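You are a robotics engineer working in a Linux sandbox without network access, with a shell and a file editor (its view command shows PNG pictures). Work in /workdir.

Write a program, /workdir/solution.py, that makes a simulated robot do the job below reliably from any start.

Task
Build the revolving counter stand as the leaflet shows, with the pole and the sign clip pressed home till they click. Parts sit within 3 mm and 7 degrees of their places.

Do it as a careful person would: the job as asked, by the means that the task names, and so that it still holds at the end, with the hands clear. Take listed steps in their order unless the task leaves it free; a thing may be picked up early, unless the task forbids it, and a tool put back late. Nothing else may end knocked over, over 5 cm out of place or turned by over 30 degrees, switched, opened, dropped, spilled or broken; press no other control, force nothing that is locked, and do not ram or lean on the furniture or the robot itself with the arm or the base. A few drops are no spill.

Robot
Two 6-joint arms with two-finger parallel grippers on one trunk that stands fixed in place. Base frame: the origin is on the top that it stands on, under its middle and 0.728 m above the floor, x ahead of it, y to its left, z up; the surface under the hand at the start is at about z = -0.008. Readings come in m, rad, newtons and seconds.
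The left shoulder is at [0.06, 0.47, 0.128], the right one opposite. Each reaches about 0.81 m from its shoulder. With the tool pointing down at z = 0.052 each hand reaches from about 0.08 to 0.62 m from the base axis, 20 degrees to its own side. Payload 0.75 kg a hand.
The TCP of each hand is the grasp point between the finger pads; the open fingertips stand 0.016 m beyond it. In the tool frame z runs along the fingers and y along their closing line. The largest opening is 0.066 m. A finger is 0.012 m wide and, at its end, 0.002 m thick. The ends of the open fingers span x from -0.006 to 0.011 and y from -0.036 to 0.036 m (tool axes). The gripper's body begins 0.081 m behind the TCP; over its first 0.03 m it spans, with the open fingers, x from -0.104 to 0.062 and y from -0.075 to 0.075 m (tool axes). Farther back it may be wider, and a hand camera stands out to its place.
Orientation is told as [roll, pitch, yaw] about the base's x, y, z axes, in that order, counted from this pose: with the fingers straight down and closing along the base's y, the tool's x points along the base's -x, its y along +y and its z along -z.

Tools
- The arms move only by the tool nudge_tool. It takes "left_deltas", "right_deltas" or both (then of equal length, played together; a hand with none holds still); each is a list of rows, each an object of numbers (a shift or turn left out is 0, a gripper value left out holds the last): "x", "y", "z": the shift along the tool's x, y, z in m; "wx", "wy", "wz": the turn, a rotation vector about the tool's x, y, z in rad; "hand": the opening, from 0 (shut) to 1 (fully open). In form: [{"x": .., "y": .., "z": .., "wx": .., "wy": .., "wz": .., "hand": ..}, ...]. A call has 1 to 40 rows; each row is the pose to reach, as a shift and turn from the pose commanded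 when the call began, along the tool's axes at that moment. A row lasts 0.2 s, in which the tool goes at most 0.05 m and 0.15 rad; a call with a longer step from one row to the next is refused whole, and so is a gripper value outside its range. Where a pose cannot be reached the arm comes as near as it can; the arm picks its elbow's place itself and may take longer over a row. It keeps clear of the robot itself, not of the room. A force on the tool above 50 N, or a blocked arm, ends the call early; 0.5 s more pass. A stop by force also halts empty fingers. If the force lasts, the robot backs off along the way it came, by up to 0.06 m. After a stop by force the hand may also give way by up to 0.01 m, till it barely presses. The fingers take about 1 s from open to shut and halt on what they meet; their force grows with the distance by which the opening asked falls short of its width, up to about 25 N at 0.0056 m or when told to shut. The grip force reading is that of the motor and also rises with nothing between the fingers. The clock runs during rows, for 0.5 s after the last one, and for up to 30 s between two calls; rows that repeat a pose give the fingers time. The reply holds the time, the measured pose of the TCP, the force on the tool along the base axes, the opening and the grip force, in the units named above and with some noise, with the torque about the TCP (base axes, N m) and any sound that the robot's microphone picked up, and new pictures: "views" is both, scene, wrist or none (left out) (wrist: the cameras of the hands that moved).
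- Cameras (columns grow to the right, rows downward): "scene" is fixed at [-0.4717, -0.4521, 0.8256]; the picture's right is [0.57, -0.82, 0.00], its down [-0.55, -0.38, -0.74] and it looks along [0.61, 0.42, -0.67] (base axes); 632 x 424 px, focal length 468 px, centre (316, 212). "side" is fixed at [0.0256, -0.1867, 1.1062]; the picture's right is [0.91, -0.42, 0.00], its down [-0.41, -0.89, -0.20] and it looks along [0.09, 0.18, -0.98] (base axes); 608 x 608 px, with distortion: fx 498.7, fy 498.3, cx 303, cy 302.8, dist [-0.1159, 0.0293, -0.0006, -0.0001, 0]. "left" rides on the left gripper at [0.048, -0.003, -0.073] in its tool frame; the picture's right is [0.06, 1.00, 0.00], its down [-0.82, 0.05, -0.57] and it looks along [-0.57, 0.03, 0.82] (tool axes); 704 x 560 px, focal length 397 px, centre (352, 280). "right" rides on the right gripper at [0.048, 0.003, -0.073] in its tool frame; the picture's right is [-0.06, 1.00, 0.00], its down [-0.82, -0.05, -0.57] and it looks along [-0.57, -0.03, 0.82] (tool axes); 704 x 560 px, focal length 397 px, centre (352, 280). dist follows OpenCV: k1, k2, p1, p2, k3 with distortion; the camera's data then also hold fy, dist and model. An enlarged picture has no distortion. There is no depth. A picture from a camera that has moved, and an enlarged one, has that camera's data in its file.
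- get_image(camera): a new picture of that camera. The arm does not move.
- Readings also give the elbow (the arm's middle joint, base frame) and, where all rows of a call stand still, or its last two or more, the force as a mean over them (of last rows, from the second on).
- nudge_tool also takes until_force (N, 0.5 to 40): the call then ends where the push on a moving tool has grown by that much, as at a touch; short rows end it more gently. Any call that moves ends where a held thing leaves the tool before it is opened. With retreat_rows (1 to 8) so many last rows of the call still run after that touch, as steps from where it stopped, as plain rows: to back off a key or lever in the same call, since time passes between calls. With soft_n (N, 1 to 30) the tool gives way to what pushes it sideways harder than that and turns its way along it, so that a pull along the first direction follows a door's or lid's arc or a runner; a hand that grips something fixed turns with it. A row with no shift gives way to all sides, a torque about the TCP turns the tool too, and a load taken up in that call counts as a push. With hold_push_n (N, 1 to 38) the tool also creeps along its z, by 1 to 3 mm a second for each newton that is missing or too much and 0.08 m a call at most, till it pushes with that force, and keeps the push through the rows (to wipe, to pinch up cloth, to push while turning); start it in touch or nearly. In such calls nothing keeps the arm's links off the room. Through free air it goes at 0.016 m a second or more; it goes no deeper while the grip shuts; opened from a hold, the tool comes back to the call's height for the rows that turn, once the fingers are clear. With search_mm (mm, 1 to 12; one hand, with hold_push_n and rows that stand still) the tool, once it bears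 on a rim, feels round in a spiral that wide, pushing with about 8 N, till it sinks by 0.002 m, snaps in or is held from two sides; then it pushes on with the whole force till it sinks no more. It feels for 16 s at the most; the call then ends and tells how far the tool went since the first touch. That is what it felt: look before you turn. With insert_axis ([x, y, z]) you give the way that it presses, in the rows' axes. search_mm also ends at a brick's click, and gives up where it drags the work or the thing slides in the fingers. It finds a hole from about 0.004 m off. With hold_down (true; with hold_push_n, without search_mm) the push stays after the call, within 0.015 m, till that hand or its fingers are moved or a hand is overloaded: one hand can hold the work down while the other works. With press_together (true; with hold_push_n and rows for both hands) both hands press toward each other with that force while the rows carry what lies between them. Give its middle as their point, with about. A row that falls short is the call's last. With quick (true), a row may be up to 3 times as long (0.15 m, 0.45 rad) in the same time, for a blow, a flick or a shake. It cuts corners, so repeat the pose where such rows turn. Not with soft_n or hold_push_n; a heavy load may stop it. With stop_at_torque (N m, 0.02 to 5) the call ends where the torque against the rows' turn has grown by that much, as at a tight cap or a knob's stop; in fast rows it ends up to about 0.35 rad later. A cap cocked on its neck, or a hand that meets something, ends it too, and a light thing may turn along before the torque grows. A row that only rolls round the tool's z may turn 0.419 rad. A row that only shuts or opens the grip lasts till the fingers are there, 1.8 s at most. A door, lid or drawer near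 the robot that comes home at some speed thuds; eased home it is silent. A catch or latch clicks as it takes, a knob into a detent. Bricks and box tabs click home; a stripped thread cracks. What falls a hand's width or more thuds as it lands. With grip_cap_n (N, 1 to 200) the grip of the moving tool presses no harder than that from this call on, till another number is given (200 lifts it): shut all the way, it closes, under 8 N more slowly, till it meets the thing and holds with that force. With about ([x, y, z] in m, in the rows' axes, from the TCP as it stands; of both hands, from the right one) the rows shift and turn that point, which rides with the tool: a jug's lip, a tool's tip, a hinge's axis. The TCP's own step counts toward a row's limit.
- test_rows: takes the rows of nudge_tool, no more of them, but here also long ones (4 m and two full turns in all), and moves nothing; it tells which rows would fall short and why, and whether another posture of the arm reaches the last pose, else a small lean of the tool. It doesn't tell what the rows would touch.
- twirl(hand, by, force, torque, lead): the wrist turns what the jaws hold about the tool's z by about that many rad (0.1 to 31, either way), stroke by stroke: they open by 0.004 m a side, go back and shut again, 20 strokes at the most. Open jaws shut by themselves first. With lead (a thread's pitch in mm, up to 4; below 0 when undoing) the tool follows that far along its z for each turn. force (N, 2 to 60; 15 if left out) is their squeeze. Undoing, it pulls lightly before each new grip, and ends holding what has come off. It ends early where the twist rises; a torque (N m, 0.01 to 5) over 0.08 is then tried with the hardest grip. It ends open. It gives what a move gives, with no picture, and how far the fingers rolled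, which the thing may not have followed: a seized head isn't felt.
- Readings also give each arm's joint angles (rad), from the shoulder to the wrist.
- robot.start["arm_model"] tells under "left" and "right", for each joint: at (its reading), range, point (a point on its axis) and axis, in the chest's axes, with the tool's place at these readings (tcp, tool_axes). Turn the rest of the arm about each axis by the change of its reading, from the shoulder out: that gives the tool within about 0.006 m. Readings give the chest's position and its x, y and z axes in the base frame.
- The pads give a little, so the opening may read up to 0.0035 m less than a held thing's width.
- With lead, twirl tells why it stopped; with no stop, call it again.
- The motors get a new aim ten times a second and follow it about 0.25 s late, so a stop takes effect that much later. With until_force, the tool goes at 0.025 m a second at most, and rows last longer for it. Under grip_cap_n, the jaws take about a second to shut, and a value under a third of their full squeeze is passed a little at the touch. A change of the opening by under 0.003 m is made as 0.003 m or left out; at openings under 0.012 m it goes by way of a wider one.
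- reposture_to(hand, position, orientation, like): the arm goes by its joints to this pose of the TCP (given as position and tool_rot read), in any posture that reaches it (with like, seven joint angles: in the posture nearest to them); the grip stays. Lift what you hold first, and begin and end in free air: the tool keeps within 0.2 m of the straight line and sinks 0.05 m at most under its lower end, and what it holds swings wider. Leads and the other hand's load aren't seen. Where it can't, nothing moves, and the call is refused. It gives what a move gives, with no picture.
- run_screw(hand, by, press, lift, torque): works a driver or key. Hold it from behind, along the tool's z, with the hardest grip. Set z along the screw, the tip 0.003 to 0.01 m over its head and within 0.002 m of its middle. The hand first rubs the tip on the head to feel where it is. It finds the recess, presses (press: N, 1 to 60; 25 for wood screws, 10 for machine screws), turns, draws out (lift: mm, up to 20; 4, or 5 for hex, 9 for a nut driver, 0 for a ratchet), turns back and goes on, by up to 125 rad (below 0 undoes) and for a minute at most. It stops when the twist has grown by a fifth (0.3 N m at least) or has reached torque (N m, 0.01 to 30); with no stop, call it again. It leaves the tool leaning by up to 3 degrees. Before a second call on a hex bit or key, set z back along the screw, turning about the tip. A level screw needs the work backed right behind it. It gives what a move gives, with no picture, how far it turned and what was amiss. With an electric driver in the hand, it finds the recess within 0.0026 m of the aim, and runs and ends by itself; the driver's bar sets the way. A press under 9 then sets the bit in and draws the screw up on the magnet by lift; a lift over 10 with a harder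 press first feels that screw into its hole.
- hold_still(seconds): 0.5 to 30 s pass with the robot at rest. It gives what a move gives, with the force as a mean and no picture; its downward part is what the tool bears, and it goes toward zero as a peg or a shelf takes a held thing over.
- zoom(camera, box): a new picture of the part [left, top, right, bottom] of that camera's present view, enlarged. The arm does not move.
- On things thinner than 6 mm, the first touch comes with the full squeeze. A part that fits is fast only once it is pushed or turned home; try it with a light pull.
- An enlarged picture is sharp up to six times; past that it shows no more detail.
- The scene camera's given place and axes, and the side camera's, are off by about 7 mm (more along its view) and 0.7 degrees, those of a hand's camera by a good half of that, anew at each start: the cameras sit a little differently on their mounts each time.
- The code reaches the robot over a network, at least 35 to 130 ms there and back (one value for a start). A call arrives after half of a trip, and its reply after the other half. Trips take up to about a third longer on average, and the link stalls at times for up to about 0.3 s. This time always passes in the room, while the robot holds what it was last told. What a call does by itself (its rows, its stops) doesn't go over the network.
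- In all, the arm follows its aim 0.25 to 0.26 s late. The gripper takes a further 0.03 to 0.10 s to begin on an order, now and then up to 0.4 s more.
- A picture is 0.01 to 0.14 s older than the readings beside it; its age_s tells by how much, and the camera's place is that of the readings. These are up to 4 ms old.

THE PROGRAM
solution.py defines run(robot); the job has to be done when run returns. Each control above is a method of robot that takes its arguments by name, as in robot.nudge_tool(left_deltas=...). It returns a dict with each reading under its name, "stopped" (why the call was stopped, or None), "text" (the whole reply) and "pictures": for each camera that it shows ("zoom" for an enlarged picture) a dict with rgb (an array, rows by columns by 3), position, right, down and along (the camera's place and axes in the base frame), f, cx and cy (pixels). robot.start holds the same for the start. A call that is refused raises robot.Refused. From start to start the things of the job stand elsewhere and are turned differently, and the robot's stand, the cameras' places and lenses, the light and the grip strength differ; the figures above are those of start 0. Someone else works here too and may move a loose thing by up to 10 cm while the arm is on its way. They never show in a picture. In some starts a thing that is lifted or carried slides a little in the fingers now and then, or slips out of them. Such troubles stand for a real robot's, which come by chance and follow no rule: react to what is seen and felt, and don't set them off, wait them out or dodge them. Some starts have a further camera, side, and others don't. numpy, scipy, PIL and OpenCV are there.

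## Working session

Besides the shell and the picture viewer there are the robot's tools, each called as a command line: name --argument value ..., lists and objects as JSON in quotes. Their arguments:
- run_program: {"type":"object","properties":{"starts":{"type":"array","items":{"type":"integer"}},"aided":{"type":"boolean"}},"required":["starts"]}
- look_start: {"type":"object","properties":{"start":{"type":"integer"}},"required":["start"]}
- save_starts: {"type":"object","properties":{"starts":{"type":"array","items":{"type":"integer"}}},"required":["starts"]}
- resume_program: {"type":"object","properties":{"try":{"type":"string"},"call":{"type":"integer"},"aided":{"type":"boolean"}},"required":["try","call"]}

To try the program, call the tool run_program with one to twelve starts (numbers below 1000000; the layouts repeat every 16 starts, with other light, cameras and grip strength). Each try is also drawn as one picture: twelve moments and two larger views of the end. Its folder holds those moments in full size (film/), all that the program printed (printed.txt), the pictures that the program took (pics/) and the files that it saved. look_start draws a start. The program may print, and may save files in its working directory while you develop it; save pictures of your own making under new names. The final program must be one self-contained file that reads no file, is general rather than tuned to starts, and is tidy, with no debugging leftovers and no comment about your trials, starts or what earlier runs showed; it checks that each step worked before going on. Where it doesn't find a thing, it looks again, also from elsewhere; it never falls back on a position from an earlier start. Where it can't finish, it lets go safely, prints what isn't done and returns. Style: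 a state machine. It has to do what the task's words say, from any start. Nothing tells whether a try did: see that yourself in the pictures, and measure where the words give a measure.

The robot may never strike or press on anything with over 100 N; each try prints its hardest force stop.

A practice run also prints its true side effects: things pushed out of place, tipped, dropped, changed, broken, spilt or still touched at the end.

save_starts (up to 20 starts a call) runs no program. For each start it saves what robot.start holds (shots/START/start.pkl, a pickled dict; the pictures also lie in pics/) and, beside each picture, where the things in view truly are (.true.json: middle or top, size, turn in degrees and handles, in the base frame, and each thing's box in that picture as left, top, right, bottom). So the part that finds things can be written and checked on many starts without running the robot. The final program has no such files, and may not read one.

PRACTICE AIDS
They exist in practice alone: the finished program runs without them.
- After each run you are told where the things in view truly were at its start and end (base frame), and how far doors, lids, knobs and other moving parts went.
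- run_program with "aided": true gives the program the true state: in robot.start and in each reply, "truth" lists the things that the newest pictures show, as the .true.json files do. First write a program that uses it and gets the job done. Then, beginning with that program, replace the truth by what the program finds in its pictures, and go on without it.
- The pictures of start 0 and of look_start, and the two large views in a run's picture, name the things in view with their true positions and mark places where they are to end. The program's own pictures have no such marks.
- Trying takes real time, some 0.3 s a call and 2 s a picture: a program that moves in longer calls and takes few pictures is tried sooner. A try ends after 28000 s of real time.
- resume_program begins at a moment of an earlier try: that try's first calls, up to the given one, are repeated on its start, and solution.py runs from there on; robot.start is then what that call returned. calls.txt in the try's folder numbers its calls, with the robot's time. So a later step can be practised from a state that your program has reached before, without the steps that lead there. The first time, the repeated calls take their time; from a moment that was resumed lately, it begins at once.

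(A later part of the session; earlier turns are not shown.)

```bash
cd /workdir/dev && sed -n 420,630p src/s70_job.py; cat src/s68_grips.py
```

```text
    def straighten_hook(self):
        """Press lightly on the pushed hook's rod, so that it does not stay wedged askew in its pocket."""
        arm, start = self.arm, self.arm.pose
        spot = apply(self.pushed.pose, EX * (PUSH_RADIUS - POCKET) * MM * self.scale)
        spot[2] = apply(self.base.pose, EZ * (HUB_HEIGHT + 8) * MM * self.scale)[2]
        tool = shifted(start, spot - apply(start, FINGERTIP))
        arm.glide(shifted(tool, EZ * 0.012))
        arm.glide(tool, 0.003, free=False)
        arm.glide(shifted(tool, EZ * 0.045))
        if not self.scene.look(arm.camera, [self.base, self.pushed]):
            raise Setback("the hub is not where it was")
        return self.choose

    def approach(self):
        self.tried.append(self.grip)
        self.go(self.arm, self.hovering(self.part.pose @ self.grip.pose), self.grip.opening)
        self.look_at_part()
        return self.grasp

    def grasp(self):
        arm, part = self.arm, self.part
        tool = part.pose @ self.grip.pose
        arm.glide(shifted(tool, tool[:3, :3] @ unit(self.method.hover) * 0.018))
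        self.look_at_part()
        tool = part.pose @ self.grip.pose
        arm.glide(tool, 0.007)
        arm.settle(tool, FINGERTIP, ROUGH, 5)
        if np.linalg.norm(arm.miss(tool, FINGERTIP)[:3]) > 0.006 + 0.0005 * self.setbacks:
            raise Setback(f"the hand does not get to the {part.kind.name}")
        arm.fingers(0.0)
        if abs(arm.opening + 0.001 - self.grip.width) > min(0.003, 0.45 * self.grip.width):
            raise Setback(f"the fingers missed the {part.kind.name}")
        if part.parent is self.base:
            self.clear = self.mouth()[2] + 0.02
        else:
            self.clear, self.berth = self.tip()[2] + 0.05, None
            self.origin = Berth(part.parent, part.local, 4 * part.slack, part.slack)
        self.hold()
        self.link.clicked = False
        return self.lift

    def lift(self):
        """Draw the part straight up till it is clear of what it stood in."""
        for _ in range(4):
            rise = self.clear - self.tip()[2]
            if rise < 0.008:
                return self.choose
            self.arm.glide(shifted(self.arm.pose, EZ * rise), 0.008)
            self.mind_part()
        raise Setback(f"the {self.part.kind.name} does not come free")

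    def carry(self):
        arm = self.arm
        cost, berth = self.choose_seat(arm, self.part.local, self.grip.opening)
        if cost > self.detour():
            return self.change_grip
        if cost == np.inf:
            raise Setback(f"the place of the {self.part.kind.name} is out of reach")
        self.berth, self.offset = berth, np.zeros(3)
        self.go(arm, self.aim(self.travel() + 0.028)[0])
        self.clear = self.mouth()[2] + 0.025
        self.mind_part()
        self.stand_by()
        self.watch()
        arm.glide(self.aim(self.travel() + 0.008)[0], 0.007)
        return self.enter

    def change_grip(self):
        cost, self.berth = self.choose_spot()
        if cost == np.inf:
            raise Setback(f"there is no room to set the {self.part.kind.name} down")
        return self.set_down

    def set_down(self):
        self.offset, self.clear = np.zeros(3), self.place()[2, 3] + 0.05
        self.go(self.arm, self.aim(0.04)[0])
        for attempt in range(10):
            views = [(self.arm.camera, self.arm.camera.picture())]
            self.sight_part(views)
            if self.berth.parent.kind is BLOCK:
                self.scene.sight(views, self.berth.parent)
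            self.probe(attempt, 0.035)
            self.descend(-0.012)
            if self.height() < 0.007:
                break
        return self.release

    def enter(self):
        """Put the part's tip into the mouth; where it meets the rim, look again and try a little aside."""
        arm, mouth = self.arm, self.travel()
        self.link.clicked = False
        for attempt in range(10):
            self.watch()
            self.probe(attempt, mouth + 0.003)
            if self.descend(mouth - min(0.01, 0.5 * mouth)):
                return self.lower
            arm.nudge(*self.aim(mouth + 0.005))
        raise Setback(f"the {self.part.kind.name} does not go in")

    def lower(self):
        while self.height() > 0.025:
            before = self.height()
            self.arm.glide(self.aim(before - 0.014)[0], 0.005, free=False)
            if before - self.height() < 0.007:
                break
        self.descend(-0.003 if self.method.clicks else 0.0012)
        if self.link.clicked and self.method.clicks:
            return self.release
        self.mind_part()
        if self.height() > (0.01 if self.method.clicks else 0.004):
            raise Setback(f"the {self.part.kind.name} is stuck on its way")
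        return self.press if self.method.clicks else self.centre_card if self.part.kind is CARD else self.release

    def centre_card(self):
        """Slide the card along the slot to its middle."""
        for _ in range(4):
            if abs((self.tip() - self.mouth()) @ self.place()[:3, 0]) > 0.0006:
                self.arm.nudge(*self.aim(0.0008), free=False)
        return self.release

    def press(self):
        """Press ever harder till the part clicks."""
        for push in (8, 14, 20, 26, 32, 38, 44, 50):
            try:
                self.arm.nudge(*self.aim(self.height() - 0.002), push=push, free=False, pulse=True)
            except Setback as stop:
                print("While pressing,", stop)
            if self.link.clicked:
                return self.release
        raise Setback(f"the {self.part.kind.name} does not click")

    def release(self):
        arm, part = self.arm, self.part
        arm.send([arm.motors + arm.lag(arm.motors, np.zeros(6))])
        arm.fingers(self.grip.opening)
        part.attach(*self.berth)
        arm.held, self.unchecked = None, part.parent is self.base
        for node in part.lineage()[1:]:
            node.loosen(0.5)
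        arm.glide(self.hovering(arm.pose))
        return self.choose

    def check(self):
        """See that the part sits in its place; a part that is not is gripped anew by the states that follow."""
        scene, part, name = self.scene, self.part, self.part.kind.name
        seat = self.berth.local
        higher = [shifted(seat, EZ * height) for height in np.arange(0.004, self.travel() + 0.003, 0.004)]
        views, self.unchecked = self.close_ups(), False
        self.sight_stand(views)
        seen = scene.sight(views, part, elsewhere=higher)
        if not (self.method.clicks and self.link.clicked):
            part.lost = not seen
            if not seen:
                raise Setback(f"the {name} is not seen in its place")
            if self.method.clicks:
                raise Setback(f"the {name} has not clicked")
            if np.abs(gap(part.local, seat)[:3]).max() > 0.0017 + 0.0003 * self.setbacks:
                raise Setback(f"the {name} does not sit right")
        self.fitted.append(part)
        self.tried, self.setbacks, self.searches = [], 0, 0
        return self.choose

    # the states: setbacks and the end

    def recover(self):
        """Find out what has become of the part, and get the hand clear."""
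        scene, arm, part = self.scene, self.arm, self.part
        if not self.grip or self.views:
            return self.choose if self.views or scene.paper else self.rise
        if arm.held:
            if self.method.clicks and self.link.clicked:
                return self.release
            arm.fingers(0.0)
            if self.holding():
                part.loosen(2)
                self.clear = max(self.clear, self.tip()[2] + 0.01)
                return self.put_back if self.setbacks == PATIENCE // 2 else self.lift
            if self.berth and np.linalg.norm((self.tip() - self.mouth())[:2]) < 0.012:
                return self.release
            where, arm.held = part.pose[:3, 3], None
            part.attach(*self.origin)
            part.lost = np.linalg.norm((part.pose[:3, 3] - where)[:2]) > 0.03
        if scene.space(arm, arm.opening).clearance(arm.posture) < 0.012 or arm.pose[2, 3] < 0.05:
            arm.fingers(max(arm.opening, self.grip.opening))
            arm.glide(self.hovering(arm.pose))
        return self.choose

    def put_back(self):
        """Take the held part back to where it came from."""
        self.arm.glide(shifted(self.arm.pose, EZ * max(self.clear - self.tip()[2], 0)))
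        self.park(self.scene.other(self.arm))
        self.berth = self.origin
        return self.set_down

    def give_up(self):
        self.setbacks = max(self.setbacks, PATIENCE)
        return self.put_back if self.arm and self.arm.held else self.finish

    def finish(self):
        for arm in self.scene.arms:
            self.park(arm)


def run(robot):
    Job(robot).run()


# ---------------------------------------------------------------- how each part is held and where it goes

FINGERTIP = np.array([3.4, 0, 16]) * MM

Grip = namedtuple("Grip", "pose pivot width opening cost")


class Hold(namedtuple("Hold", "point bite width gap azimuth tilts cost", defaults=(0,))):
    """A family of grips; lengths in millimetres at nominal size, angles in degrees.

    point, bite: the point of the part that is gripped, and how far the fingertips reach past it
    width, gap: the width that is gripped, and the room that the open fingers leave on each side
    azimuth, tilts: the fingers' lean in the part's frame, best tilt first
    """


class Method:
    """How a part is handled; lengths in millimetres at nominal size, angles in degrees.

    holds: the ways to grip it
    hover: where the hand first looks at the part from, as a shift in the tool's axes
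    base, seat: the kind that takes the part, and the part's place on it
    tip, travel: the point that goes in first, and its way from the mouth to the seat
    shift, turn: how exactly the part has to be lined up over the mouth, in its own axes
    probe: the steps in which the mouth is felt for
    play: how far the part may lie from its seat once it is let go, as a shift and a turn
    """

    def __init__(self, holds, base, seat, travel, shift, turn, probe, play, hover=(0, 0, -45), tip=(0, 0, 0),
                 clicks=False):
        self.hover, self.seat, self.tip, self.probe = np.array([hover, seat, tip, (*probe, 0)]) * MM
        self.holds, self.base, self.travel, self.clicks = holds, base, travel * MM, clicks
        self.shift, self.turn, self.play = np.array(shift), np.array(turn), spread(*play)

    def grips(self, scale):
        """Each grip, up to the part's symmetry, with the tool's pose in the part's frame."""
        for hold in self.holds:
            pivot, width = FINGERTIP - EZ * hold.bite * MM, hold.width * MM * scale
            for rank, tilt in enumerate(hold.tilts):
                axes = tool_axes(hold.azimuth * DEG, tilt * DEG)
                yield Grip(frame(axes, np.array(hold.point) * MM * scale - axes @ pivot), pivot, width,
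                           min(width + 2 * hold.gap * MM, FULL_OPENING), hold.cost + 0.5 * rank)


METHODS = {
    POLE: Method([Hold((0, 0, SHOULDER + 11), bite=6, width=14, gap=20, azimuth=0, tilts=(3, 10, 18, 26))],
                 base=FOOT, seat=(0, 0, BOSS_TOP - SPIGOT), travel=SPIGOT, hover=(45, 0, -35), clicks=True,
                 shift=(0.7, 0.7, 2), turn=(0.8, 0.8, 10), probe=(1.8, 1.8), play=((0.3, 0.3, 0.7), (0.3, 0.3, 0))),
    RING: Method([Hold((0, 0, 8), bite=4.5, width=32, gap=9, azimuth=0, tilts=(22, 12, 32, 2, 40, -10, -22))],
                 base=POLE, seat=(0, 0, SHOULDER), travel=POLE_TOP - SHOULDER,
                 shift=(0.8, 0.8, 2), turn=(1, 1, 10), probe=(1.5, 1.5), play=((0.3, 0.3, 1), (0.7, 0.7, 0))),
    HUB: Method([Hold((-21.5, 0, 16), bite=6, width=20.8, gap=8, azimuth=0, tilts=(22, 30, 14, 38)),
                 Hold((-25.5, 0, 19.5), bite=6, width=20.8, gap=8, azimuth=0, tilts=(6, -4, -14, -22), cost=3),
                 Hold((-21.5, 0, 16), bite=6, width=20.8, gap=8, azimuth=180, tilts=(-38, -44, -50), cost=8),
                 Hold((-21.5, 0, 10), bite=6, width=20.8, gap=8, azimuth=180, tilts=(-132, -126, -138), cost=20)],
                base=POLE, seat=(0, 0, SHOULDER + RING_HEIGHT), travel=POLE_TOP - SHOULDER - RING_HEIGHT,
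                hover=(0, 0, -50),
                shift=(0.8, 0.8, 2), turn=(0.7, 0.7, 5), probe=(1.5, 1.5), play=((0.3, 0.3, 1), (0.7, 0.7, 3))),
    HOOK: Method([Hold((0.5, 0, 10), bite=5, width=18, gap=7, azimuth=180, tilts=(32, 40, 48, 24, 55, 17, 10))],
                 base=HUB, seat=(POCKET, 0, HUB_HEIGHT), travel=TANG, tip=(0, 0, -TANG),
                 shift=(0.5, 0.5, 1.2), turn=(1, 1, 1.2), probe=(0.8, 0.8), play=((0.3, 0.3, 1), (1.5, 1.5, 1))),
    CLIP: Method([Hold((0, 0, 31), bite=5, width=11, gap=9, azimuth=0, tilts=(40, 48, 32, 55, 24, 60, 12, 0, -15)),
                  Hold((0, 0, 29), bite=5, width=44, gap=9, azimuth=90, tilts=(25, 40, 10, 52, -10), cost=8)],
                 base=POLE, seat=(0, 0, POLE_TOP - CLIP_BORE), travel=CLIP_BORE, clicks=True,
                 shift=(0.8, 0.8, 2), turn=(0.8, 0.8, 2), probe=(1.6, 1.6), play=((0.3, 0.3, 1), (0.7, 0.7, 2))),
    CARD: Method([Hold((-40, 0, 35), bite=8, width=2.5, gap=12, azimuth=0, tilts=(55, 48, 62, 40, 30))],
                 base=CLIP, seat=(0, 0, SLOT_FLOOR), travel=CLIP_TOP - SLOT_FLOOR,
                 shift=(0.6, 0.35, 1.2), turn=(1, 1, 0.6), probe=(0, 0.7), play=((2, 0.3, 1), (2, 0.7, 0.7))),
}
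RIGHT_HANDED = (HOOK, CLIP, CARD)


def symmetries(kind):
    period = kind.period or 15 * DEG
    return np.arange(0, 2 * np.pi - 0.01, period)
```

```bash
cd /workdir/dev && cat src/s55_arm.py; cat src/s30_vision.py
```

```text
# ---------------------------------------------------------------- driving a soft arm

FULL_OPENING = 0.066
LEAST_BEND = 0.06
SLIP = np.array([2.6, 4.0, 4.5, 7.5, 6.0, 4.5]) * 1e-3
SCATTER = np.array([1.2, 2.0, 2.0, 2.0, 2.2, 2.0]) * 1e-3
STIFFNESS = np.array([270.0, 270.0, 230.0, 70.0, 110.0, 35.0])
PLAY = np.array([1.0, 1.2, 1.2, 2.0, 2.0, 2.5]) * 1e-3


def straddled(origin, commands):
    """Aims that keep off a straight wrist, where the robot loses its way, and pass it with that joint alone."""
    result = []
    for before, after in zip([origin] + commands, commands):
        bend, middle = np.copysign(LEAST_BEND, after[4]), (before + after) / 2
        if before[4] * after[4] < 0:
            result += [np.r_[middle[:4], each, middle[5]] for each in (-bend, bend)]
        result.append(np.r_[after[:4], max(after[4], bend, key=abs), after[5]])
    return result


class Setback(Exception):
    """A step did not work out."""


class Link:
    """The robot's controls, with refusals turned into setbacks.

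    clicked: whether something was heard to click
    synchronised: the arms whose commanded pose is known; a stop changes that of both
    """

    def __init__(self, robot):
        self.robot, self.start, self.clicked, self.synchronised = robot, robot.start, False, set()

    def call(self, control, **arguments):
        try:
            reply = getattr(self.robot, control)(**arguments)
        except self.robot.Refused as refusal:
            raise Setback(f"{control} was refused: {refusal}") from None
        self.clicked |= any(sound in str(reply.get("heard")) for sound in ("click", "snap"))
        if reply.get("stopped"):
            self.synchronised.clear()
        return reply


class Arm:
    """One arm. Postures are the links' true angles: the motors' readings plus errors that the filter learns."""

    def __init__(self, link, side, belief):
        self.link, self.side, self.belief, self.chain = link, side, belief, Chain(link.start, side)
        self.slot, self.terms = belief.enrol(self, 18), np.zeros((3, 6))
        belief.reset(self.slot, np.diag(np.r_[np.full(6, 1.8 * DEG), np.array([0, 1.5, 1.5, 12, 12, 0]) * 1e-3,
                                              PLAY] ** 2))
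        self.motors = self.command = self.held = self.kind = None
        self.learned = np.zeros((3, 6))
        self.read(link.start)
        self.camera = Camera(self)

    # the arm as a member of the filter

    def errors(self, q):
        return self.terms[0] + self.terms[1] * self.chain.weight_torque(q) + self.terms[2]

    def correct(self, change):
        self.terms = self.terms + change.reshape(3, 6)

    @property
    def posture(self):
        return self.motors + self.errors(self.motors)

    @property
    def pose(self):
        return self.chain.pose(self.posture)

    def motion(self, point):
        slope, jacobian = np.zeros((6, len(self.belief.cov))), self.chain.jacobian(self.posture, point)
        slope[:, self.slot] = np.hstack([jacobian, jacobian * self.chain.weight_torque(self.motors), jacobian])
        return slope

    def loosen(self, times, kept=1.0):
        """Allow for new errors of the joints, and forget a share of the old ones."""
        play, cov = slice(self.slot.stop - 6, self.slot.stop), self.belief.cov
        self.terms = self.terms * [[1], [1], [kept]]
        cov[play, :] *= kept
        cov[:, play] *= kept
        cov[play, play] += np.diag(PLAY * times) ** 2

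    def read(self, reply):
        """Take in a reply: the coarse joint readings are refined by the finer reading of the tool's pose."""
        side = self.side
        q = np.array(reply[side + "_joint angles"])[self.chain.slots] * self.chain.signs
        told = frame(Rotation.from_euler("xyz", reply[side + "_tool_rot"]).as_matrix() @ TOOL_DOWN,
                     reply[side + "_position"])
        pose, trust = self.chain.pose(q), np.array([5, 5, 5, 0.5, 0.5, 0.5]) ** 2
        jacobian = self.chain.jacobian(q, pose[:3, 3])
        q = q + np.linalg.solve(jacobian.T * trust @ jacobian + np.eye(6), jacobian.T * trust @ gap(told, pose))
        if self.motors is not None:
            kept = np.exp(-np.abs(q - self.motors).sum() / 1.5)
            self.loosen(np.sqrt(1 - kept ** 2), kept)
        self.motors, self.opening = q, reply[side + "_width"]
        self.force = np.array(reply[side + "_contact_force"])

    # moving

    def lag(self, q, way):
        """How far a motor's aim must lead for it to come to rest at q, moving the given way (or not at all)."""
        torque = self.chain.weight_torque(q)
        sag = np.array([0, -2.86, -1.47, -7.5, -2.6, 0]) * torque
        friction = np.array([2.9, 7.55, 6.24, 2.6, 5.4, 3.7]) + np.array([0, 1.37, 0.4, 0, 0, 0]) * np.abs(torque)
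        return (sag + way * friction) * 1e-3 + self.learned[way.astype(int), np.arange(6)]

    def synchronise(self):
        """Give the motors an aim that is known, right where the arm stands."""
        command = self.motors + self.lag(self.motors, np.zeros(6))
        pose, like = self.chain.pose(command), np.zeros(7)
        like[self.chain.slots] = command * self.chain.signs
        turn = Rotation.from_matrix(pose[:3, :3] @ TOOL_DOWN).as_euler("xyz")
        self.read(self.link.call("reposture_to", hand=self.side, position=pose[:3, 3].tolist(),
                                 orientation=turn.tolist(), like=like.tolist()))
        self.command = command
        self.link.synchronised.add(self)

    def send(self, commands, opening=None):
        """Play aims for the motors, one a row, with rows put in where a step would be too long."""
        queue = []
        for before, after in zip([self.command] + list(commands), commands):
            step = gap(self.chain.pose(after), self.chain.pose(before))
            count = int(max(np.linalg.norm(step[:3]) / 0.045, np.linalg.norm(step[3:]) / 0.135)) + 1
            queue += list(np.linspace(before, after, count + 1)[1:])
        while queue:
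            origin, rows = inv(self.chain.pose(self.command)), []
            while queue and len(rows) < 40:
                step = gap(origin @ self.chain.pose(queue[0]), np.eye(4))
                if np.linalg.norm(step[3:]) > 2.8:
                    break
                rows.append(dict(zip(("x", "y", "z", "wx", "wy", "wz"), step.tolist())))
                if opening is not None:
                    rows[-1]["hand"] = min(opening / FULL_OPENING, 1.0)
                last = queue.pop(0)
            reply = self.link.call("nudge_tool", **{self.side + "_deltas": rows})
            self.read(reply)
            self.command = last
            if reply["stopped"] or "out of reach" in reply["text"] or np.abs(last - self.motors).max() > 0.5:
                self.command = self.motors
                self.link.synchronised.discard(self)
                if "now the measured one" not in reply["text"]:
                    self.synchronise()
                raise Setback(f"the {self.side} arm was {reply['stopped'] or 'short of its aim'}")

    def learn(self, way, before):
        """After a free move, check that the arm has followed, and learn the friction from where it came to rest."""
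        rest = self.command - self.motors - self.lag(self.motors, way)
        astray = gap(self.chain.pose(self.motors + rest), self.chain.pose(self.motors))
        if np.linalg.norm(astray[:3]) > 0.021 or np.linalg.norm(astray[3:]) > 3.2 * DEG:
            self.link.synchronised.clear()
            self.synchronise()
            raise Setback(f"the {self.side} arm was off its aim")
        stuck = np.abs(self.motors - before) < 1.2e-3
        change = np.clip(np.where(stuck, way * 1e-3, 0.3 * rest), -2e-3, 2e-3) * np.abs(way)
        self.learned[way.astype(int), np.arange(6)] += change
        self.learned[1:] = np.clip(self.learned[1:], -8e-3, 8e-3)
        self.learned[0] = self.learned[1:].mean(0)

    def follow(self, postures, opening=None, free=True):
        """Go through postures, one a row, leading each joint by its friction."""
        before = anchor = self.motors
        way, commands = np.zeros(6), []
        for posture in postures:
            q = posture - self.errors(posture - self.terms[0])
            going = (np.abs(q - anchor) > 0.6 * SLIP) | ((q - anchor) * way > 0)
            way, anchor = np.where(going, np.sign(q - anchor), way), np.where(going, q, anchor)
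            commands.append(anchor + self.lag(q, way))
        self.send(straddled(self.command, commands), opening)
        if free:
            self.learn(way * (np.abs(anchor - before) > 3 * SLIP), before)

    def travel(self, corners, opening=None, pace=0.032):
        """Go through postures along straight lines in the joints, easing in and out."""
        if self not in self.link.synchronised:
            self.synchronise()
        corners = [self.posture] + list(corners)
        dense = np.vstack([np.linspace(a, b, 25)[:-1] for a, b in zip(corners, corners[1:])] + [corners[-1]])
        steps = np.diff(dense, axis=0)
        axes, _, _, tcp = self.chain.links(dense)
        turns = np.linalg.norm(np.diff(axes[5], axis=0), axis=(1, 2)) / np.sqrt(2)
        effort = np.max([np.linalg.norm(np.diff(tcp, axis=0), axis=1) / pace, turns / 0.12,
                         np.abs(steps).max(1) / 0.16], 0)
        clock = np.r_[0, np.cumsum(effort + 1e-9)]
        count = int(clock[-1]) + 3
        rate = np.minimum(np.minimum(np.arange(count) + 1, count - np.arange(count)), 3)
        times = np.cumsum(rate) / rate.sum() * clock[-1]
        self.follow(np.array([np.interp(times, clock, column) for column in dense.T]).T, opening)

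    def reach(self, poses, near=None):
        """The postures within the joints' stops that come nearest to tool poses in a row."""
        return np.clip(self.chain.solve_path(poses, near), self.chain.low + self.terms[0] + 0.03,
                       self.chain.high + self.terms[0] - 0.03)

    def glide(self, goal, pace=0.012, free=True):
        """Take the tool to a pose along a straight line."""
        start = self.pose
        step = gap(goal, start)
        count = int(max(np.linalg.norm(step[:3]) / pace, np.linalg.norm(step[3:]) / 0.1)) + 1
        poses = [stepped(start, step * k / count) for k in range(1, count + 1)]
        self.follow(self.reach(poses, self.posture), free=free)

    def miss(self, goal, point):
        """The step that a point on the tool, and the tool's turn, still have to make."""
        pose = self.pose
        return np.r_[apply(goal, point) - apply(pose, point), rotvec(goal[:3, :3] @ pose[:3, :3].T)]

    def nudge(self, goal, point, tolerance, push=0.0, free=True, pulse=False):
        """One small step toward a pose. Joints break loose in jumps, so only those move that are worth the risk.

        push: a force straight down
        pulse: the push is kept up for a while and let up again within the call, for only then is a click heard
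        """
        q, where = self.motors, apply(self.pose, point)
        jacobian = self.chain.jacobian(self.posture, where)
        scaled, miss = tolerance @ jacobian, tolerance @ self.miss(goal, point)
        best, lowest = None, np.inf
        for code in range(1, 64):
            chosen = np.array([code >> k & 1 for k in range(6)], bool)
            step, loose = np.zeros(6), chosen.copy()
            while loose.any():
                step[loose] = 0
                step[loose] = np.linalg.solve(scaled[:, loose].T @ scaled[:, loose] + 900 * np.eye(loose.sum()),
                                              scaled[:, loose].T @ (miss - scaled @ step))
                k = np.argmin(np.where(loose, np.abs(step) / SLIP, np.inf))
                if abs(step[k]) >= SLIP[k]:
                    break
                step[k], loose[k] = np.copysign(SLIP[k], step[k]), False
            cost = np.sum((miss - scaled @ step) ** 2) + 0.5 * np.sum((scaled * SCATTER * chosen) ** 2)
            if cost < lowest:
                best, lowest = step, cost
        load = jacobian[:3].T @ (-EZ * push) / STIFFNESS
        way = np.sign(np.where((best == 0) & (np.abs(load) > SLIP), load, best))
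        aim = q + best + self.lag(q + best, way)
        self.send([aim + load * share for share in ((0.6, 1, 1, 1, 1, 0) if pulse else (1,))])
        if free:
            self.learn(way, q)

    def settle(self, goal, point, tolerance, tries=8):
        """Nudge until the pose is met within the tolerances, which widen a little with each try."""
        for k in range(tries):
            if np.abs(tolerance @ self.miss(goal, point)).max() < 1 + 0.6 * k / tries:
                return
            self.nudge(goal, point, tolerance)

    def fingers(self, opening):
        self.send([self.command], opening)


# ---------------------------------------------------------------- fitting shapes to pictures

def ramp(x, low, high):
    return np.clip((x - low) / (high - low), 0, 1)


def colour_fit(rgb):
    """How well colours agree with each of the paints, from 0 to 1, along a new last axis."""
    r, g, b = rgb[..., 0] + 8, rgb[..., 1] + 8, rgb[..., 2] + 8
    top = np.maximum(np.maximum(r, g), b)
    low = np.minimum(np.minimum(r, g), b)
    shaded_red = 0.6 * ramp(-top, -90, -60) * ramp(r / g, 1.15, 1.35)
    return np.stack([np.ones_like(r),
                     np.maximum(ramp(r / g / np.maximum(g / b, 1) ** 0.6, 1.14, 1.36), shaded_red),
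                     ramp(top, 50, 110) * ramp(low / top, 0.55, 0.75),
                     ramp(-top, -170, -115) * ramp(low / top, 0.5, 0.7),
                     ramp(g / b, 1.5, 2.1) * ramp(g / r, 0.5, 0.62),
                     ramp(r / b, 1.15, 1.45) * ramp(g / r, 0.5, 0.6) * ramp(r / g, 0.95, 1.05),
                     ramp(top, 45, 75)], -1)


class View:
    """A picture and its lens; pose is the camera's place as the robot reads it."""

    def __init__(self, picture):
        self.rgb = picture["rgb"]
        self.focal = float(picture["f"])
        self.centre = np.array([picture["cx"], picture["cy"]], float) - 0.5
        u, _, v = np.linalg.svd(np.array([picture["right"], picture["down"], picture["along"]], float).T)
        self.pose = frame(u @ v, picture["position"])
        self.size = np.array(self.rgb.shape[1::-1])
        self.smooth = cv2.GaussianBlur(self.rgb.astype(np.float32), (0, 0), 0.8)

    def project(self, points):
        return points[..., :2] / np.maximum(points[..., 2:], 1e-4) * self.focal + self.centre

    def ray(self, pixel):
        xy = (np.asarray(pixel, float) - self.centre) / self.focal
        return np.concatenate([xy, np.ones(xy.shape[:-1] + (1,))], -1)

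    def holds(self, pixels, margin=4):
        return np.all((pixels > margin) & (pixels < self.size - 1 - margin), -1)

    def sample(self, pixels):
        grid = pixels.reshape(len(pixels), -1, 2).astype(np.float32)
        values = cv2.remap(self.smooth, grid[..., 0], grid[..., 1], cv2.INTER_LINEAR, borderMode=cv2.BORDER_REPLICATE)
        return values.reshape(pixels.shape[:-1] + (-1,))


class Trace:
    """The visible edge samples of a shape at a pose in the camera's frame, and how they move with that pose."""

    def __init__(self, view, shape, pose, scale, blockers=()):
        eye = inv(pose)[:3, 3] / scale
        points, tangent, normal, on, rim = shape.outline(eye)
        placed = apply(pose, points * scale)
        on &= placed[:, 2] > 0.02
        index = np.flatnonzero(on)
        index = index[~hidden(points[index], eye, shape.solids)]
        self.unhidden = len(index)
        index = index[view.holds(view.project(placed[index]))]
        index = index[~hidden(placed[index], np.zeros(3), blockers)]
        self.index, self.points, self.rim = index, placed[index], rim[index]
        self.colour, self.weight = shape.samples[index, 14].astype(int), shape.samples[index, 15]
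        if abs(unit(eye)[2]) < 0.9:
            self.colour[self.colour == METAL] = PLAIN
        self.pixels = view.project(self.points)
        along = unit(view.project(self.points + tangent[index] @ pose[:3, :3].T * 1e-5) - self.pixels)
        outward = view.project(self.points + normal[index] @ pose[:3, :3].T * 1e-5) - self.pixels
        across = np.c_[-along[:, 1], along[:, 0]]
        self.along = along
        self.across = across * np.where(np.sum(across * outward, 1) < 0, -1, 1)[:, None]
        shift = np.stack([view.project(self.points + axis * 1e-6) - self.pixels for axis in np.eye(3)], -1) / 1e-6
        self.motion = np.concatenate([shift, np.cross((self.points - pose[:3, 3])[:, None], shift)], -1)
        self.slope = np.einsum("ni,nij->nj", self.across, self.motion)
        self.pixel_size = self.points[:, 2] / view.focal
        self.blur = np.hypot(0.45, np.where(self.rim, 0.03 * MM, 0.03 * MM + 0.35 * shape.samples[index, 12])
                             / self.pixel_size)

    def edges(self, view, reach):
        """The offsets of the few best edges across each sample within reach pixels, their strengths and merits."""
        steps = np.arange(-reach - 3, reach + 4)
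        span = np.clip(0.45 * MM / self.pixel_size, 0.7, 3.0)[:, None, None] * np.arange(-2, 3)[:, None]
        grid = (self.pixels[:, None, None] + steps[:, None, None] * self.across[:, None, None]
                + (span * self.along[:, None])[:, None])
        profile = view.sample(grid).mean(2)
        paint = np.take_along_axis(colour_fit(profile), self.colour[:, None, None], 2)[..., 0]
        level = np.log(profile + 25)
        change = level[:, 2:] - level[:, :-2]
        grey = change.mean(2)
        strength = np.sqrt(grey ** 2 + 2.0 * np.sum((change - grey[..., None]) ** 2, 2))
        left, middle, right = strength[:, 1:-3], strength[:, 2:-2], strength[:, 3:-1]
        peak = (middle >= left) & (middle > right) & view.holds(grid[:, 3:-3, 2], 1)
        fine = 0.5 * (left - right) / np.minimum(left - 2 * middle + right, -1e-9)
        inside = np.maximum(paint[:, :-6], paint[:, 1:-5])
        value = np.where(peak, middle * (0.25 + 0.75 * inside), 0)
        best = np.argsort(-value, 1)[:, :5]
        offset = np.take_along_axis(steps[3:-3] + np.clip(fine, -0.5, 0.5), best, 1)
        sure = peak * ramp(middle, 0.5 * EDGE_FLOOR, 2.5 * EDGE_FLOOR) * (0.4 + 0.6 * ramp(inside, 0, 0.6))
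        return offset, np.take_along_axis(value, best, 1), np.take_along_axis(sure, best, 1)


class Fit:
    """A pose in the camera's frame, what the edges alone tell about it, and the share of the edges that were found."""

    def __init__(self, pose, scale):
        self.pose, self.scale = pose, scale
        self.info = self.pull = None
        self.share, self.count, self.unhidden = 0.0, 0, 0


EDGE_FLOOR = 0.035
SWELL = 0.3


def refine(view, shape, pose, scale, prior, prior_cov, screens, windows):
    """Draw the shape's edges onto the picture's edges, in ever narrower windows (pixels).

    The whole outline may seem swollen or shrunk by about SWELL pixels, so a thin thing's width says little of depth.
    """
    prior_info, fit = np.linalg.inv(prior_cov), Fit(pose, scale)
    for window in windows:
        trace = Trace(view, shape, fit.pose, scale, screens)
        if len(trace.index) < 8:
            return Fit(pose, scale)
        width = np.maximum(window, 2.2 * trace.blur)
        offset, value, sure = trace.edges(view, int(2.5 * width.max()) + 1)
        start, step = gap(fit.pose, prior), np.zeros(6)
        for narrowing in (1.0, 1.0, 0.8, 0.6, 0.5):
            miss = offset - (trace.slope @ step)[:, None]
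            scope = np.maximum(width * narrowing, 2.0 * trace.blur)
            near = np.exp(-0.5 * (miss / scope[:, None]) ** 2)
            pick = np.argmax(np.sqrt(value) * near, 1)[:, None]
            miss, near, found = (np.take_along_axis(a, pick, 1)[:, 0] for a in (miss, near, sure))
            trust = trace.weight * found * near / (trace.blur ** 2 + (0.25 * scope) ** 2)
            info, pull = trace.slope.T @ (trace.slope * trust[:, None]), trace.slope.T @ (trust * miss)
            change = np.linalg.solve(info + prior_info, pull - prior_info @ (start + step))
            step += change
        agree = found * np.exp(-0.5 * (miss / (2.2 * trace.blur)) ** 2)
        swell = trust * trace.rim / np.sqrt(trust @ trace.rim + SWELL ** -2)
        tie = trace.slope.T @ swell
        info, pull = info - np.outer(tie, tie), pull - tie * (swell @ miss)
        fit.pose, fit.info, fit.pull = stepped(fit.pose, step), info, pull - info @ change
        fit.share, fit.count, fit.unhidden = agree @ trace.weight / trace.weight.sum(), len(agree), trace.unhidden
    return fit


def edge_maps(view, shrink):
    """Edge strength by direction, and the fit of the paints, in a picture shrunk by a factor."""
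    small = cv2.resize(view.smooth, None, fx=1 / shrink, fy=1 / shrink, interpolation=cv2.INTER_AREA)
    level = np.log(small + 25)
    grey = level.mean(2, keepdims=True)
    level = np.concatenate([grey, 1.4 * (level - grey)], 2)
    dx, dy = cv2.Sobel(level, cv2.CV_32F, 1, 0, scale=0.25), cv2.Sobel(level, cv2.CV_32F, 0, 1, scale=0.25)
    xx, yy, xy = np.sum(dx * dx, 2), np.sum(dy * dy, 2), np.sum(dx * dy, 2)
    direction = 0.5 * np.arctan2(2 * xy, xx - yy)
    strength = (xx + yy) / (xx + yy + (2.5 * EDGE_FLOOR) ** 2)
    maps = [cv2.GaussianBlur(strength * np.maximum(np.cos(2 * direction - k * np.pi / 4), 0) ** 2, (0, 0), 0.9)
            for k in range(8)]
    return np.array(maps), np.moveaxis(colour_fit(small), -1, 0)


def overlay_score(trace, chosen, pixels, maps, shrink):
    """How well the chosen samples overlie edges of their direction and colour, for each set of their places."""
    (edges, paints), across = maps, trace.across[chosen]
    weight = trace.weight[chosen] * np.where(trace.rim[chosen], 1, 0.6)
    bins = np.round(np.arctan2(across[:, 1], across[:, 0]) * 8 / np.pi).astype(int) % 8
    spots, limit = (pixels + 0.5) / shrink - 0.5, np.array(edges.shape[:0:-1]) - 1
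    at = np.clip(np.round(spots).astype(int), 0, limit)
    inner = np.clip(np.round(spots - 1.2 * across).astype(int), 0, limit)
    paint = paints[trace.colour[chosen], inner[..., 1], inner[..., 0]]
    return (edges[bins, at[..., 1], at[..., 0]] * (0.3 + 0.7 * paint)) @ weight / weight.sum()


def search(view, shape, guess, scale, cov, screens):
    """The few poses around a guess at which the shape's edges best overlie the picture's, and how coarsely."""
    trace = Trace(view, shape, guess, scale, screens)
    if len(trace.index) < 8:
        return [], 1
    root = np.linalg.cholesky(cov)
    chosen = np.unique(np.linspace(0, len(trace.index) - 1, 120).astype(int))
    motion = trace.motion[chosen] @ root
    effect = np.einsum("nij,nik->jk", motion, motion) / len(chosen)
    shrink = float(np.clip(np.sqrt(np.trace(effect) / 2) / 5, 1, max(1, np.ptp(trace.pixels, axis=0).max() / 45)))
    maps = edge_maps(view, shrink)
    sizes, axes = np.linalg.eigh(effect / shrink ** 2)
    sizes = np.sqrt(np.maximum(sizes, 1e-9))
    random = np.random.default_rng(1)
    draws = np.vstack([np.zeros(6), 1.3 * random.standard_normal((4000, 6))])
    for width, count in ((2.0, 40), (1.2, 24), (0.7, 12), (0.4, 8), (0, 3)):
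        pixels = trace.pixels[chosen] + (draws @ motion.reshape(-1, 6).T).reshape(len(draws), -1, 2)
        scores = overlay_score(trace, chosen, pixels, maps, shrink) - 0.002 * np.sum(draws ** 2, 1)
        pool, leaders = draws[np.argsort(-scores)[:600]], []
        while len(pool) and len(leaders) < count:
            leaders.append(pool[0])
            pool = pool[np.linalg.norm((pool - pool[0]) @ axes * sizes, axis=1) > 2.0]
        leaders = np.array(leaders)
        jitter = random.standard_normal((len(leaders), 1500 // count, 6)) * np.minimum(width / sizes, 0.7)
        draws = np.vstack([leaders, (leaders[:, None] + jitter @ axes.T).reshape(-1, 6)])
    return [stepped(guess, root @ draw) for draw in leaders], shrink


def locate(view, shape, guess, scale, cov, screens=()):
    """Search around the guess, and refine the best finds."""
    poses, shrink = search(view, shape, guess, scale, cov, screens)
    windows = [w for w in (2.5 * shrink, 1.5 * shrink, shrink) if w > 2] + [2, 1.5]
    fits = [refine(view, shape, pose, scale, guess, cov, screens, windows) for pose in poses + [guess]]
    info = np.linalg.inv(cov)
    return max(fits, key=lambda fit: fit.share - 0.004 * gap(fit.pose, guess) @ info @ gap(fit.pose, guess))
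```

```bash
cd /workdir/dev && cat ce.sh; cat lg.sh; bash lg.sh 049_start171 305 345; grep -n -i "card" src/s20_parts.py
```

```text
export OMP_NUM_THREADS=1 OPENBLAS_NUM_THREADS=1
H=0 python3 ce.py "$@" > /tmp/ce0.txt 2>&1 & H=1 python3 ce.py "$@" > /tmp/ce1.txt 2>&1; wait
if [ -n "$Q" ]; then grep -h "SETBACK\|MIND\|REJ [1-9]\|Error" /tmp/ce[01].txt; tail -qn4 /tmp/ce0.txt /tmp/ce1.txt; else cat /tmp/ce0.txt /tmp/ce1.txt; fi | sed 's/  */ /g;s/\[ /[/g'
echo trials $(cat /tmp/ce[01].txt | grep -o "TRIAL [0-9]*" | awk '{s+=$2}END{print s}')
# lg.sh RUN FROMCALL [TOCALL]
f=/workdir/runs/$1/log.txt
awk -v a=$2 -v b=${3:-99999} '{ if (match($0,/^\[ *[0-9]+\]/)) {n=substr($0,2,RLENGTH-2)+0; if (n>=a && n<=b) print} else if ($0 ~ /Setback|Error|line [0-9]+, in/ ) print }' $f | sed 's/  */ /g; s/\[ /[/g; s/ \]/]/g; s/surprise/sur/; s/share //' | cut -c1-150
[305] nudge 8 to [-0.5 0.1 -2.2] [-0.5 0. 0.] h 1.8 F [-3. -14. -7.]
[306] HEARD snap
[306] nudge 14 to [-0.7 0.1 -0.7] [-0.4 0.2 -0.1] h 0.5 F [-0. -2. 3.]
[306] == release sign clip
[308] fingers 29.6 -> 29.8
[309] glide miss [0.3 0.2 0.1] [-0. 0.1 -0.1] F [2.5 15.6 5.2]
[309] == check sign clip
[311] v105 l hub 0.87 n 82 sur 0.5 moved [0.1 0.2 -0.1] [0.1 0. 0.] off [0.4 7.5 0.3]
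[311] v105 l sign clip 0.87 n 186 sur 1.0 moved [-0.4 -0.2 -0.1] [0.5 -0. -0.4] off [0.9 7.7 0.1]
[311] v106 r sign clip 0.86 n 183 sur 1.3 moved [-0.3 -0.3 -0.5] [-0. 0.4 -0.2] off [0.9 7.7 0.1]
[311] == choose_hand sign card
[312] == approach sign card
[314] v107 r sign card 0.57 n 44 sur 0.7 moved [-0.6 -0.4 -0.2] [0.3 0. -0.4] off [2.1 7. 2.5]
[314] == grasp sign card
[315] STOPPED stopped in row 3 (right hand): the force on the tool passed its limit at 65 N (the readings are from after the stop); the commanded pose
[315] PRINT Setback: the right arm was stopped in row 3 (right hand): the force on the tool passed its limit at 65 N (the readings are from after the 
[315] == recover sign card
[316] fingers 26.6 -> 26.0
[317] glide miss [-3.1 -0.5 -3.5] [-0.1 0.5 -0.1] F [1.6 2.5 -9.5]
[317] == choose_hand sign card
[317] == approach sign card
[320] v108 r sign card 0.53 n 166 sur 4.0 moved [0.7 -4.3 -0.4] [2.2 0.3 6.7] off [6.6 6.6 2.6]
[320] NOT SEEN sign card 1 of 3 [0.21 0.53 0.48] max 0.53
[320] PRINT Setback: the sign card is not where it was
[320] == recover sign card
[320] == find sign card
[322] v109 r foot 0.77 n 190 sur 1.3 moved [2.4 -0.4 1.2] [0. 0. 0.] off [-0.5 8.2 -0.2]
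[324] v110 r foot 0.76 n 187 sur 0.8 moved [1.3 0.2 0.1] [-0. -0. 0.] off [-0.7 7.2 -0.2]
[326] v111 r foot 0.79 n 46 sur 1.8 moved [-4.1 -0.6 0.2] [0.1 -0.1 0.2] off [1. 6.7 -0.1]
[326] v111 r sign card 0.83 n 149 sur 1.9 moved [-19.2 -2.3 0.6] [-0.2 3.3 -10.7] off [6.8 7.2 -0.1]
[326] == choose_hand sign card
[326] == approach sign card
[328] v112 r sign card 0.85 n 59 sur 2.9 moved [-1. -0.5 0.] [-2. -0.2 2.1] off [8.4 8.1 0.8]
[328] TRIAL sign card 1 of 2 [0.83 0.85] max 0.85
[328] == grasp sign card
[329] glide miss [1.9 -0.2 -0.2] [0.2 0.1 -0.2] F [1.6 -2. 7.]
[330] v113 r sign card 0.87 n 40 sur 1.3 moved [0.3 0.1 -1.4] [-0.2 0. 0.2] off [8.7 6.9 1.3]
[331] glide miss [0.3 0. 0.1] [0.1 -0.1 -0.] F [3.5 -1.4 7.]
[331] settle 0 from [0.3 0. 0.1] to [0.3 0. 0.1] [0.1 -0.1 -0.]
[332] fingers 0.0 -> 1.6
[332] == lift sign card
[333] glide miss [1.1 -0.4 1.2] [0.1 0.1 0.1] F [-0.9 2.1 -10.2]
[334] == carry sign card
[340] v114 l sign clip 0.83 n 185 sur 1.9 moved [1.6 -1.2 -1.1] [0.2 0.4 -0.1] off [1.2 6.6 0.3]
[340] v115 r sign clip 0.78 n 97 sur 0.6 moved [-0.5 1.9 -0.2] [-0.1 -0.1 0.3] off [0.9 6.7 0.4]
[340] v114 l sign card 0.71 n 199 sur 2.3 moved [0.2 -2.1 0.6] [0.4 0.7 0.1] off [1.2 6.3 -0.7]
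[340] v115 r sign card 0.81 n 76 sur 1.4 moved [0.3 -0.1 0.1] [0. -0.1 -0.4] off [1.1 6.3 -0.9]
[341] glide miss [-0.2 -0.4 1.1] [0.4 0.1 -0.2] F [3.8 16.7 9.8]
[341] == enter sign card
[343] v116 l sign clip 0.85 n 185 sur 1.7 moved [0.3 0.1 -0.2] [0.2 0.2 -0.1] off [1.1 7.3 0.6]
[343] v117 r sign clip 0.86 n 106 sur 1.8 moved [-0.2 -0.2 0.4] [-0.1 0.1 -0.2] off [1.3 7.4 0.6]
[343] v116 l sign card 0.77 n 199 sur 0.8 moved [-0.2 0. -0.2] [0.1 0.1 0.] off [2. 7.3 -0.1]
[343] v117 r sign card 0.78 n 87 sur 0.6 moved [0.1 0. 0.] [-0. -0. -0.1] off [2. 7.3 -0.1]
[344] settle 1 from [-0. 0.2 -3.9] to [0.5 0.5 -0.1] [0.4 0. -0.]
[345] nudge to [-0.7 0.4 -1.5] [0.4 -0.2 0.3] h 16.2 F [2. 6. 8.]
9:CARD_HEIGHT, STRIPE = 66.0, 58.0
92:def card_shape():
94:    shape.box((-55, -1.26, 0), (55, 1.26, CARD_HEIGHT), 0.1, YELLOW, 3)
98:        for z, face in ((0, -EZ), (CARD_HEIGHT, EZ)):
159:CARD = Kind("sign card", card_shape(), YELLOW, (0, 0, 36), np.pi, [((0, 0, 33), (53, 0, 31), 3)])
```

```bash
cd /workdir/dev && ls; ls /workdir/runs | tail -40
```

```text
__pycache__
a1.py
a2.py
a3.py
a4.py
a5.py
a6.py
ab.py
base0.py
bench.py
build.py
c1.py
c2.py
cal2_tail.py
cal_left.pkl
cardall.py
cardtilt.py
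ce.py
ce.sh
clr.py
col.py
col2.py
cross.py
deaf_tail.py
debug.py
dims.py
ds.py
e1.py
e10.py
e11.py
e12.py
e2.py
e3.py
e4.py
e5.py
e7.py
e8.py
e9.py
e_tmp.py
ed.py
end.py
f1.py
f2.py
f3.py
f4.py
f5.py
fault_tail.py
final.py
flip_tail.py
g1.py
g2.py
g3.py
h1.py
h2.py
h3.py
hb.py
hk.py
hook_tail.py
k1.py
kin.py
lg.sh
m.png
m2.png
mont.py
pk.py
plan.py
pr.py
rall.sh
replay.py
rg.py
rp
rs.py
rscan.sh
sc.py
sc2.py
scan.py
sheet.py
sheet_scene.png
sheet_side.png
shs.py
sing_tail.py
sl.py
sm.py
src
src_ctx10_0
src_ctx10_1
src_ctx11_0
src_ctx12_0
src_ctx12_1
src_ctx4_0
src_ctx5_0
src_ctx6_0
src_ctx6_1
src_ctx7_0
src_ctx8_0
src_ctx9_0
src_ctx9_1
stock.py
stock2.py
stock3.py
t1.py
t2.py
t3.py
t4.py
t5.py
t6.py
t7.py
tail1.py
tg.py
th.py
v001.jpg
v002.jpg
v003.jpg
v004.jpg
v005.jpg
v006.jpg
v007.jpg
v008.jpg
v009.jpg
v010.jpg
v011.jpg
v012.jpg
v013.jpg
v014.jpg
v015.jpg
v016.jpg
v017.jpg
v018.jpg
v019.jpg
v020.jpg
v021.jpg
v022.jpg
v023.jpg
v024.jpg
v025.jpg
v026.jpg
v027.jpg
v028.jpg
v029.jpg
v030.jpg
v031.jpg
v032.jpg
v033.jpg
v034.jpg
v035.jpg
v036.jpg
v037.jpg
v038.jpg
v039.jpg
v040.jpg
v041.jpg
v042.jpg
v043.jpg
v044.jpg
v045.jpg
v046.jpg
v047.jpg
v048.jpg
v049.jpg
v050.jpg
v051.jpg
v052.jpg
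v053.jpg
v054.jpg
v055.jpg
v056.jpg
v057.jpg
v058.jpg
v059.jpg
v060.jpg
v061.jpg
v062.jpg
v063.jpg
v064.jpg
v065.jpg
v066.jpg
v067.jpg
v068.jpg
v069.jpg
v070.jpg
v071.jpg
v072.jpg
v073.jpg
v074.jpg
v075.jpg
v076.jpg
v077.jpg
v078.jpg
v079.jpg
v080.jpg
v081.jpg
v082.jpg
v083.jpg
v084.jpg
v085.jpg
v086.jpg
v087.jpg
v088.jpg
v089.jpg
v090.jpg
v091.jpg
v092.jpg
v093.jpg
v094.jpg
why4.py
why5.py
040_start155
040_start156
040_start157
040_start158
041_start159
041_start160
041_start161
041_start162
041_start163
041_start164
041_start165
041_start166
041_start167
041_start168
041_start169
041_start170
042_start164
042_start169
043_start169
044_start169
045_start169
046_start169
047_start145
047_start148
047_start164
048_start148
048_start150
048_start153
049_start171
049_start172
049_start173
049_start174
049_start175
049_start176
049_start177
049_start178
049_start179
049_start180
049_start181
049_start182
```

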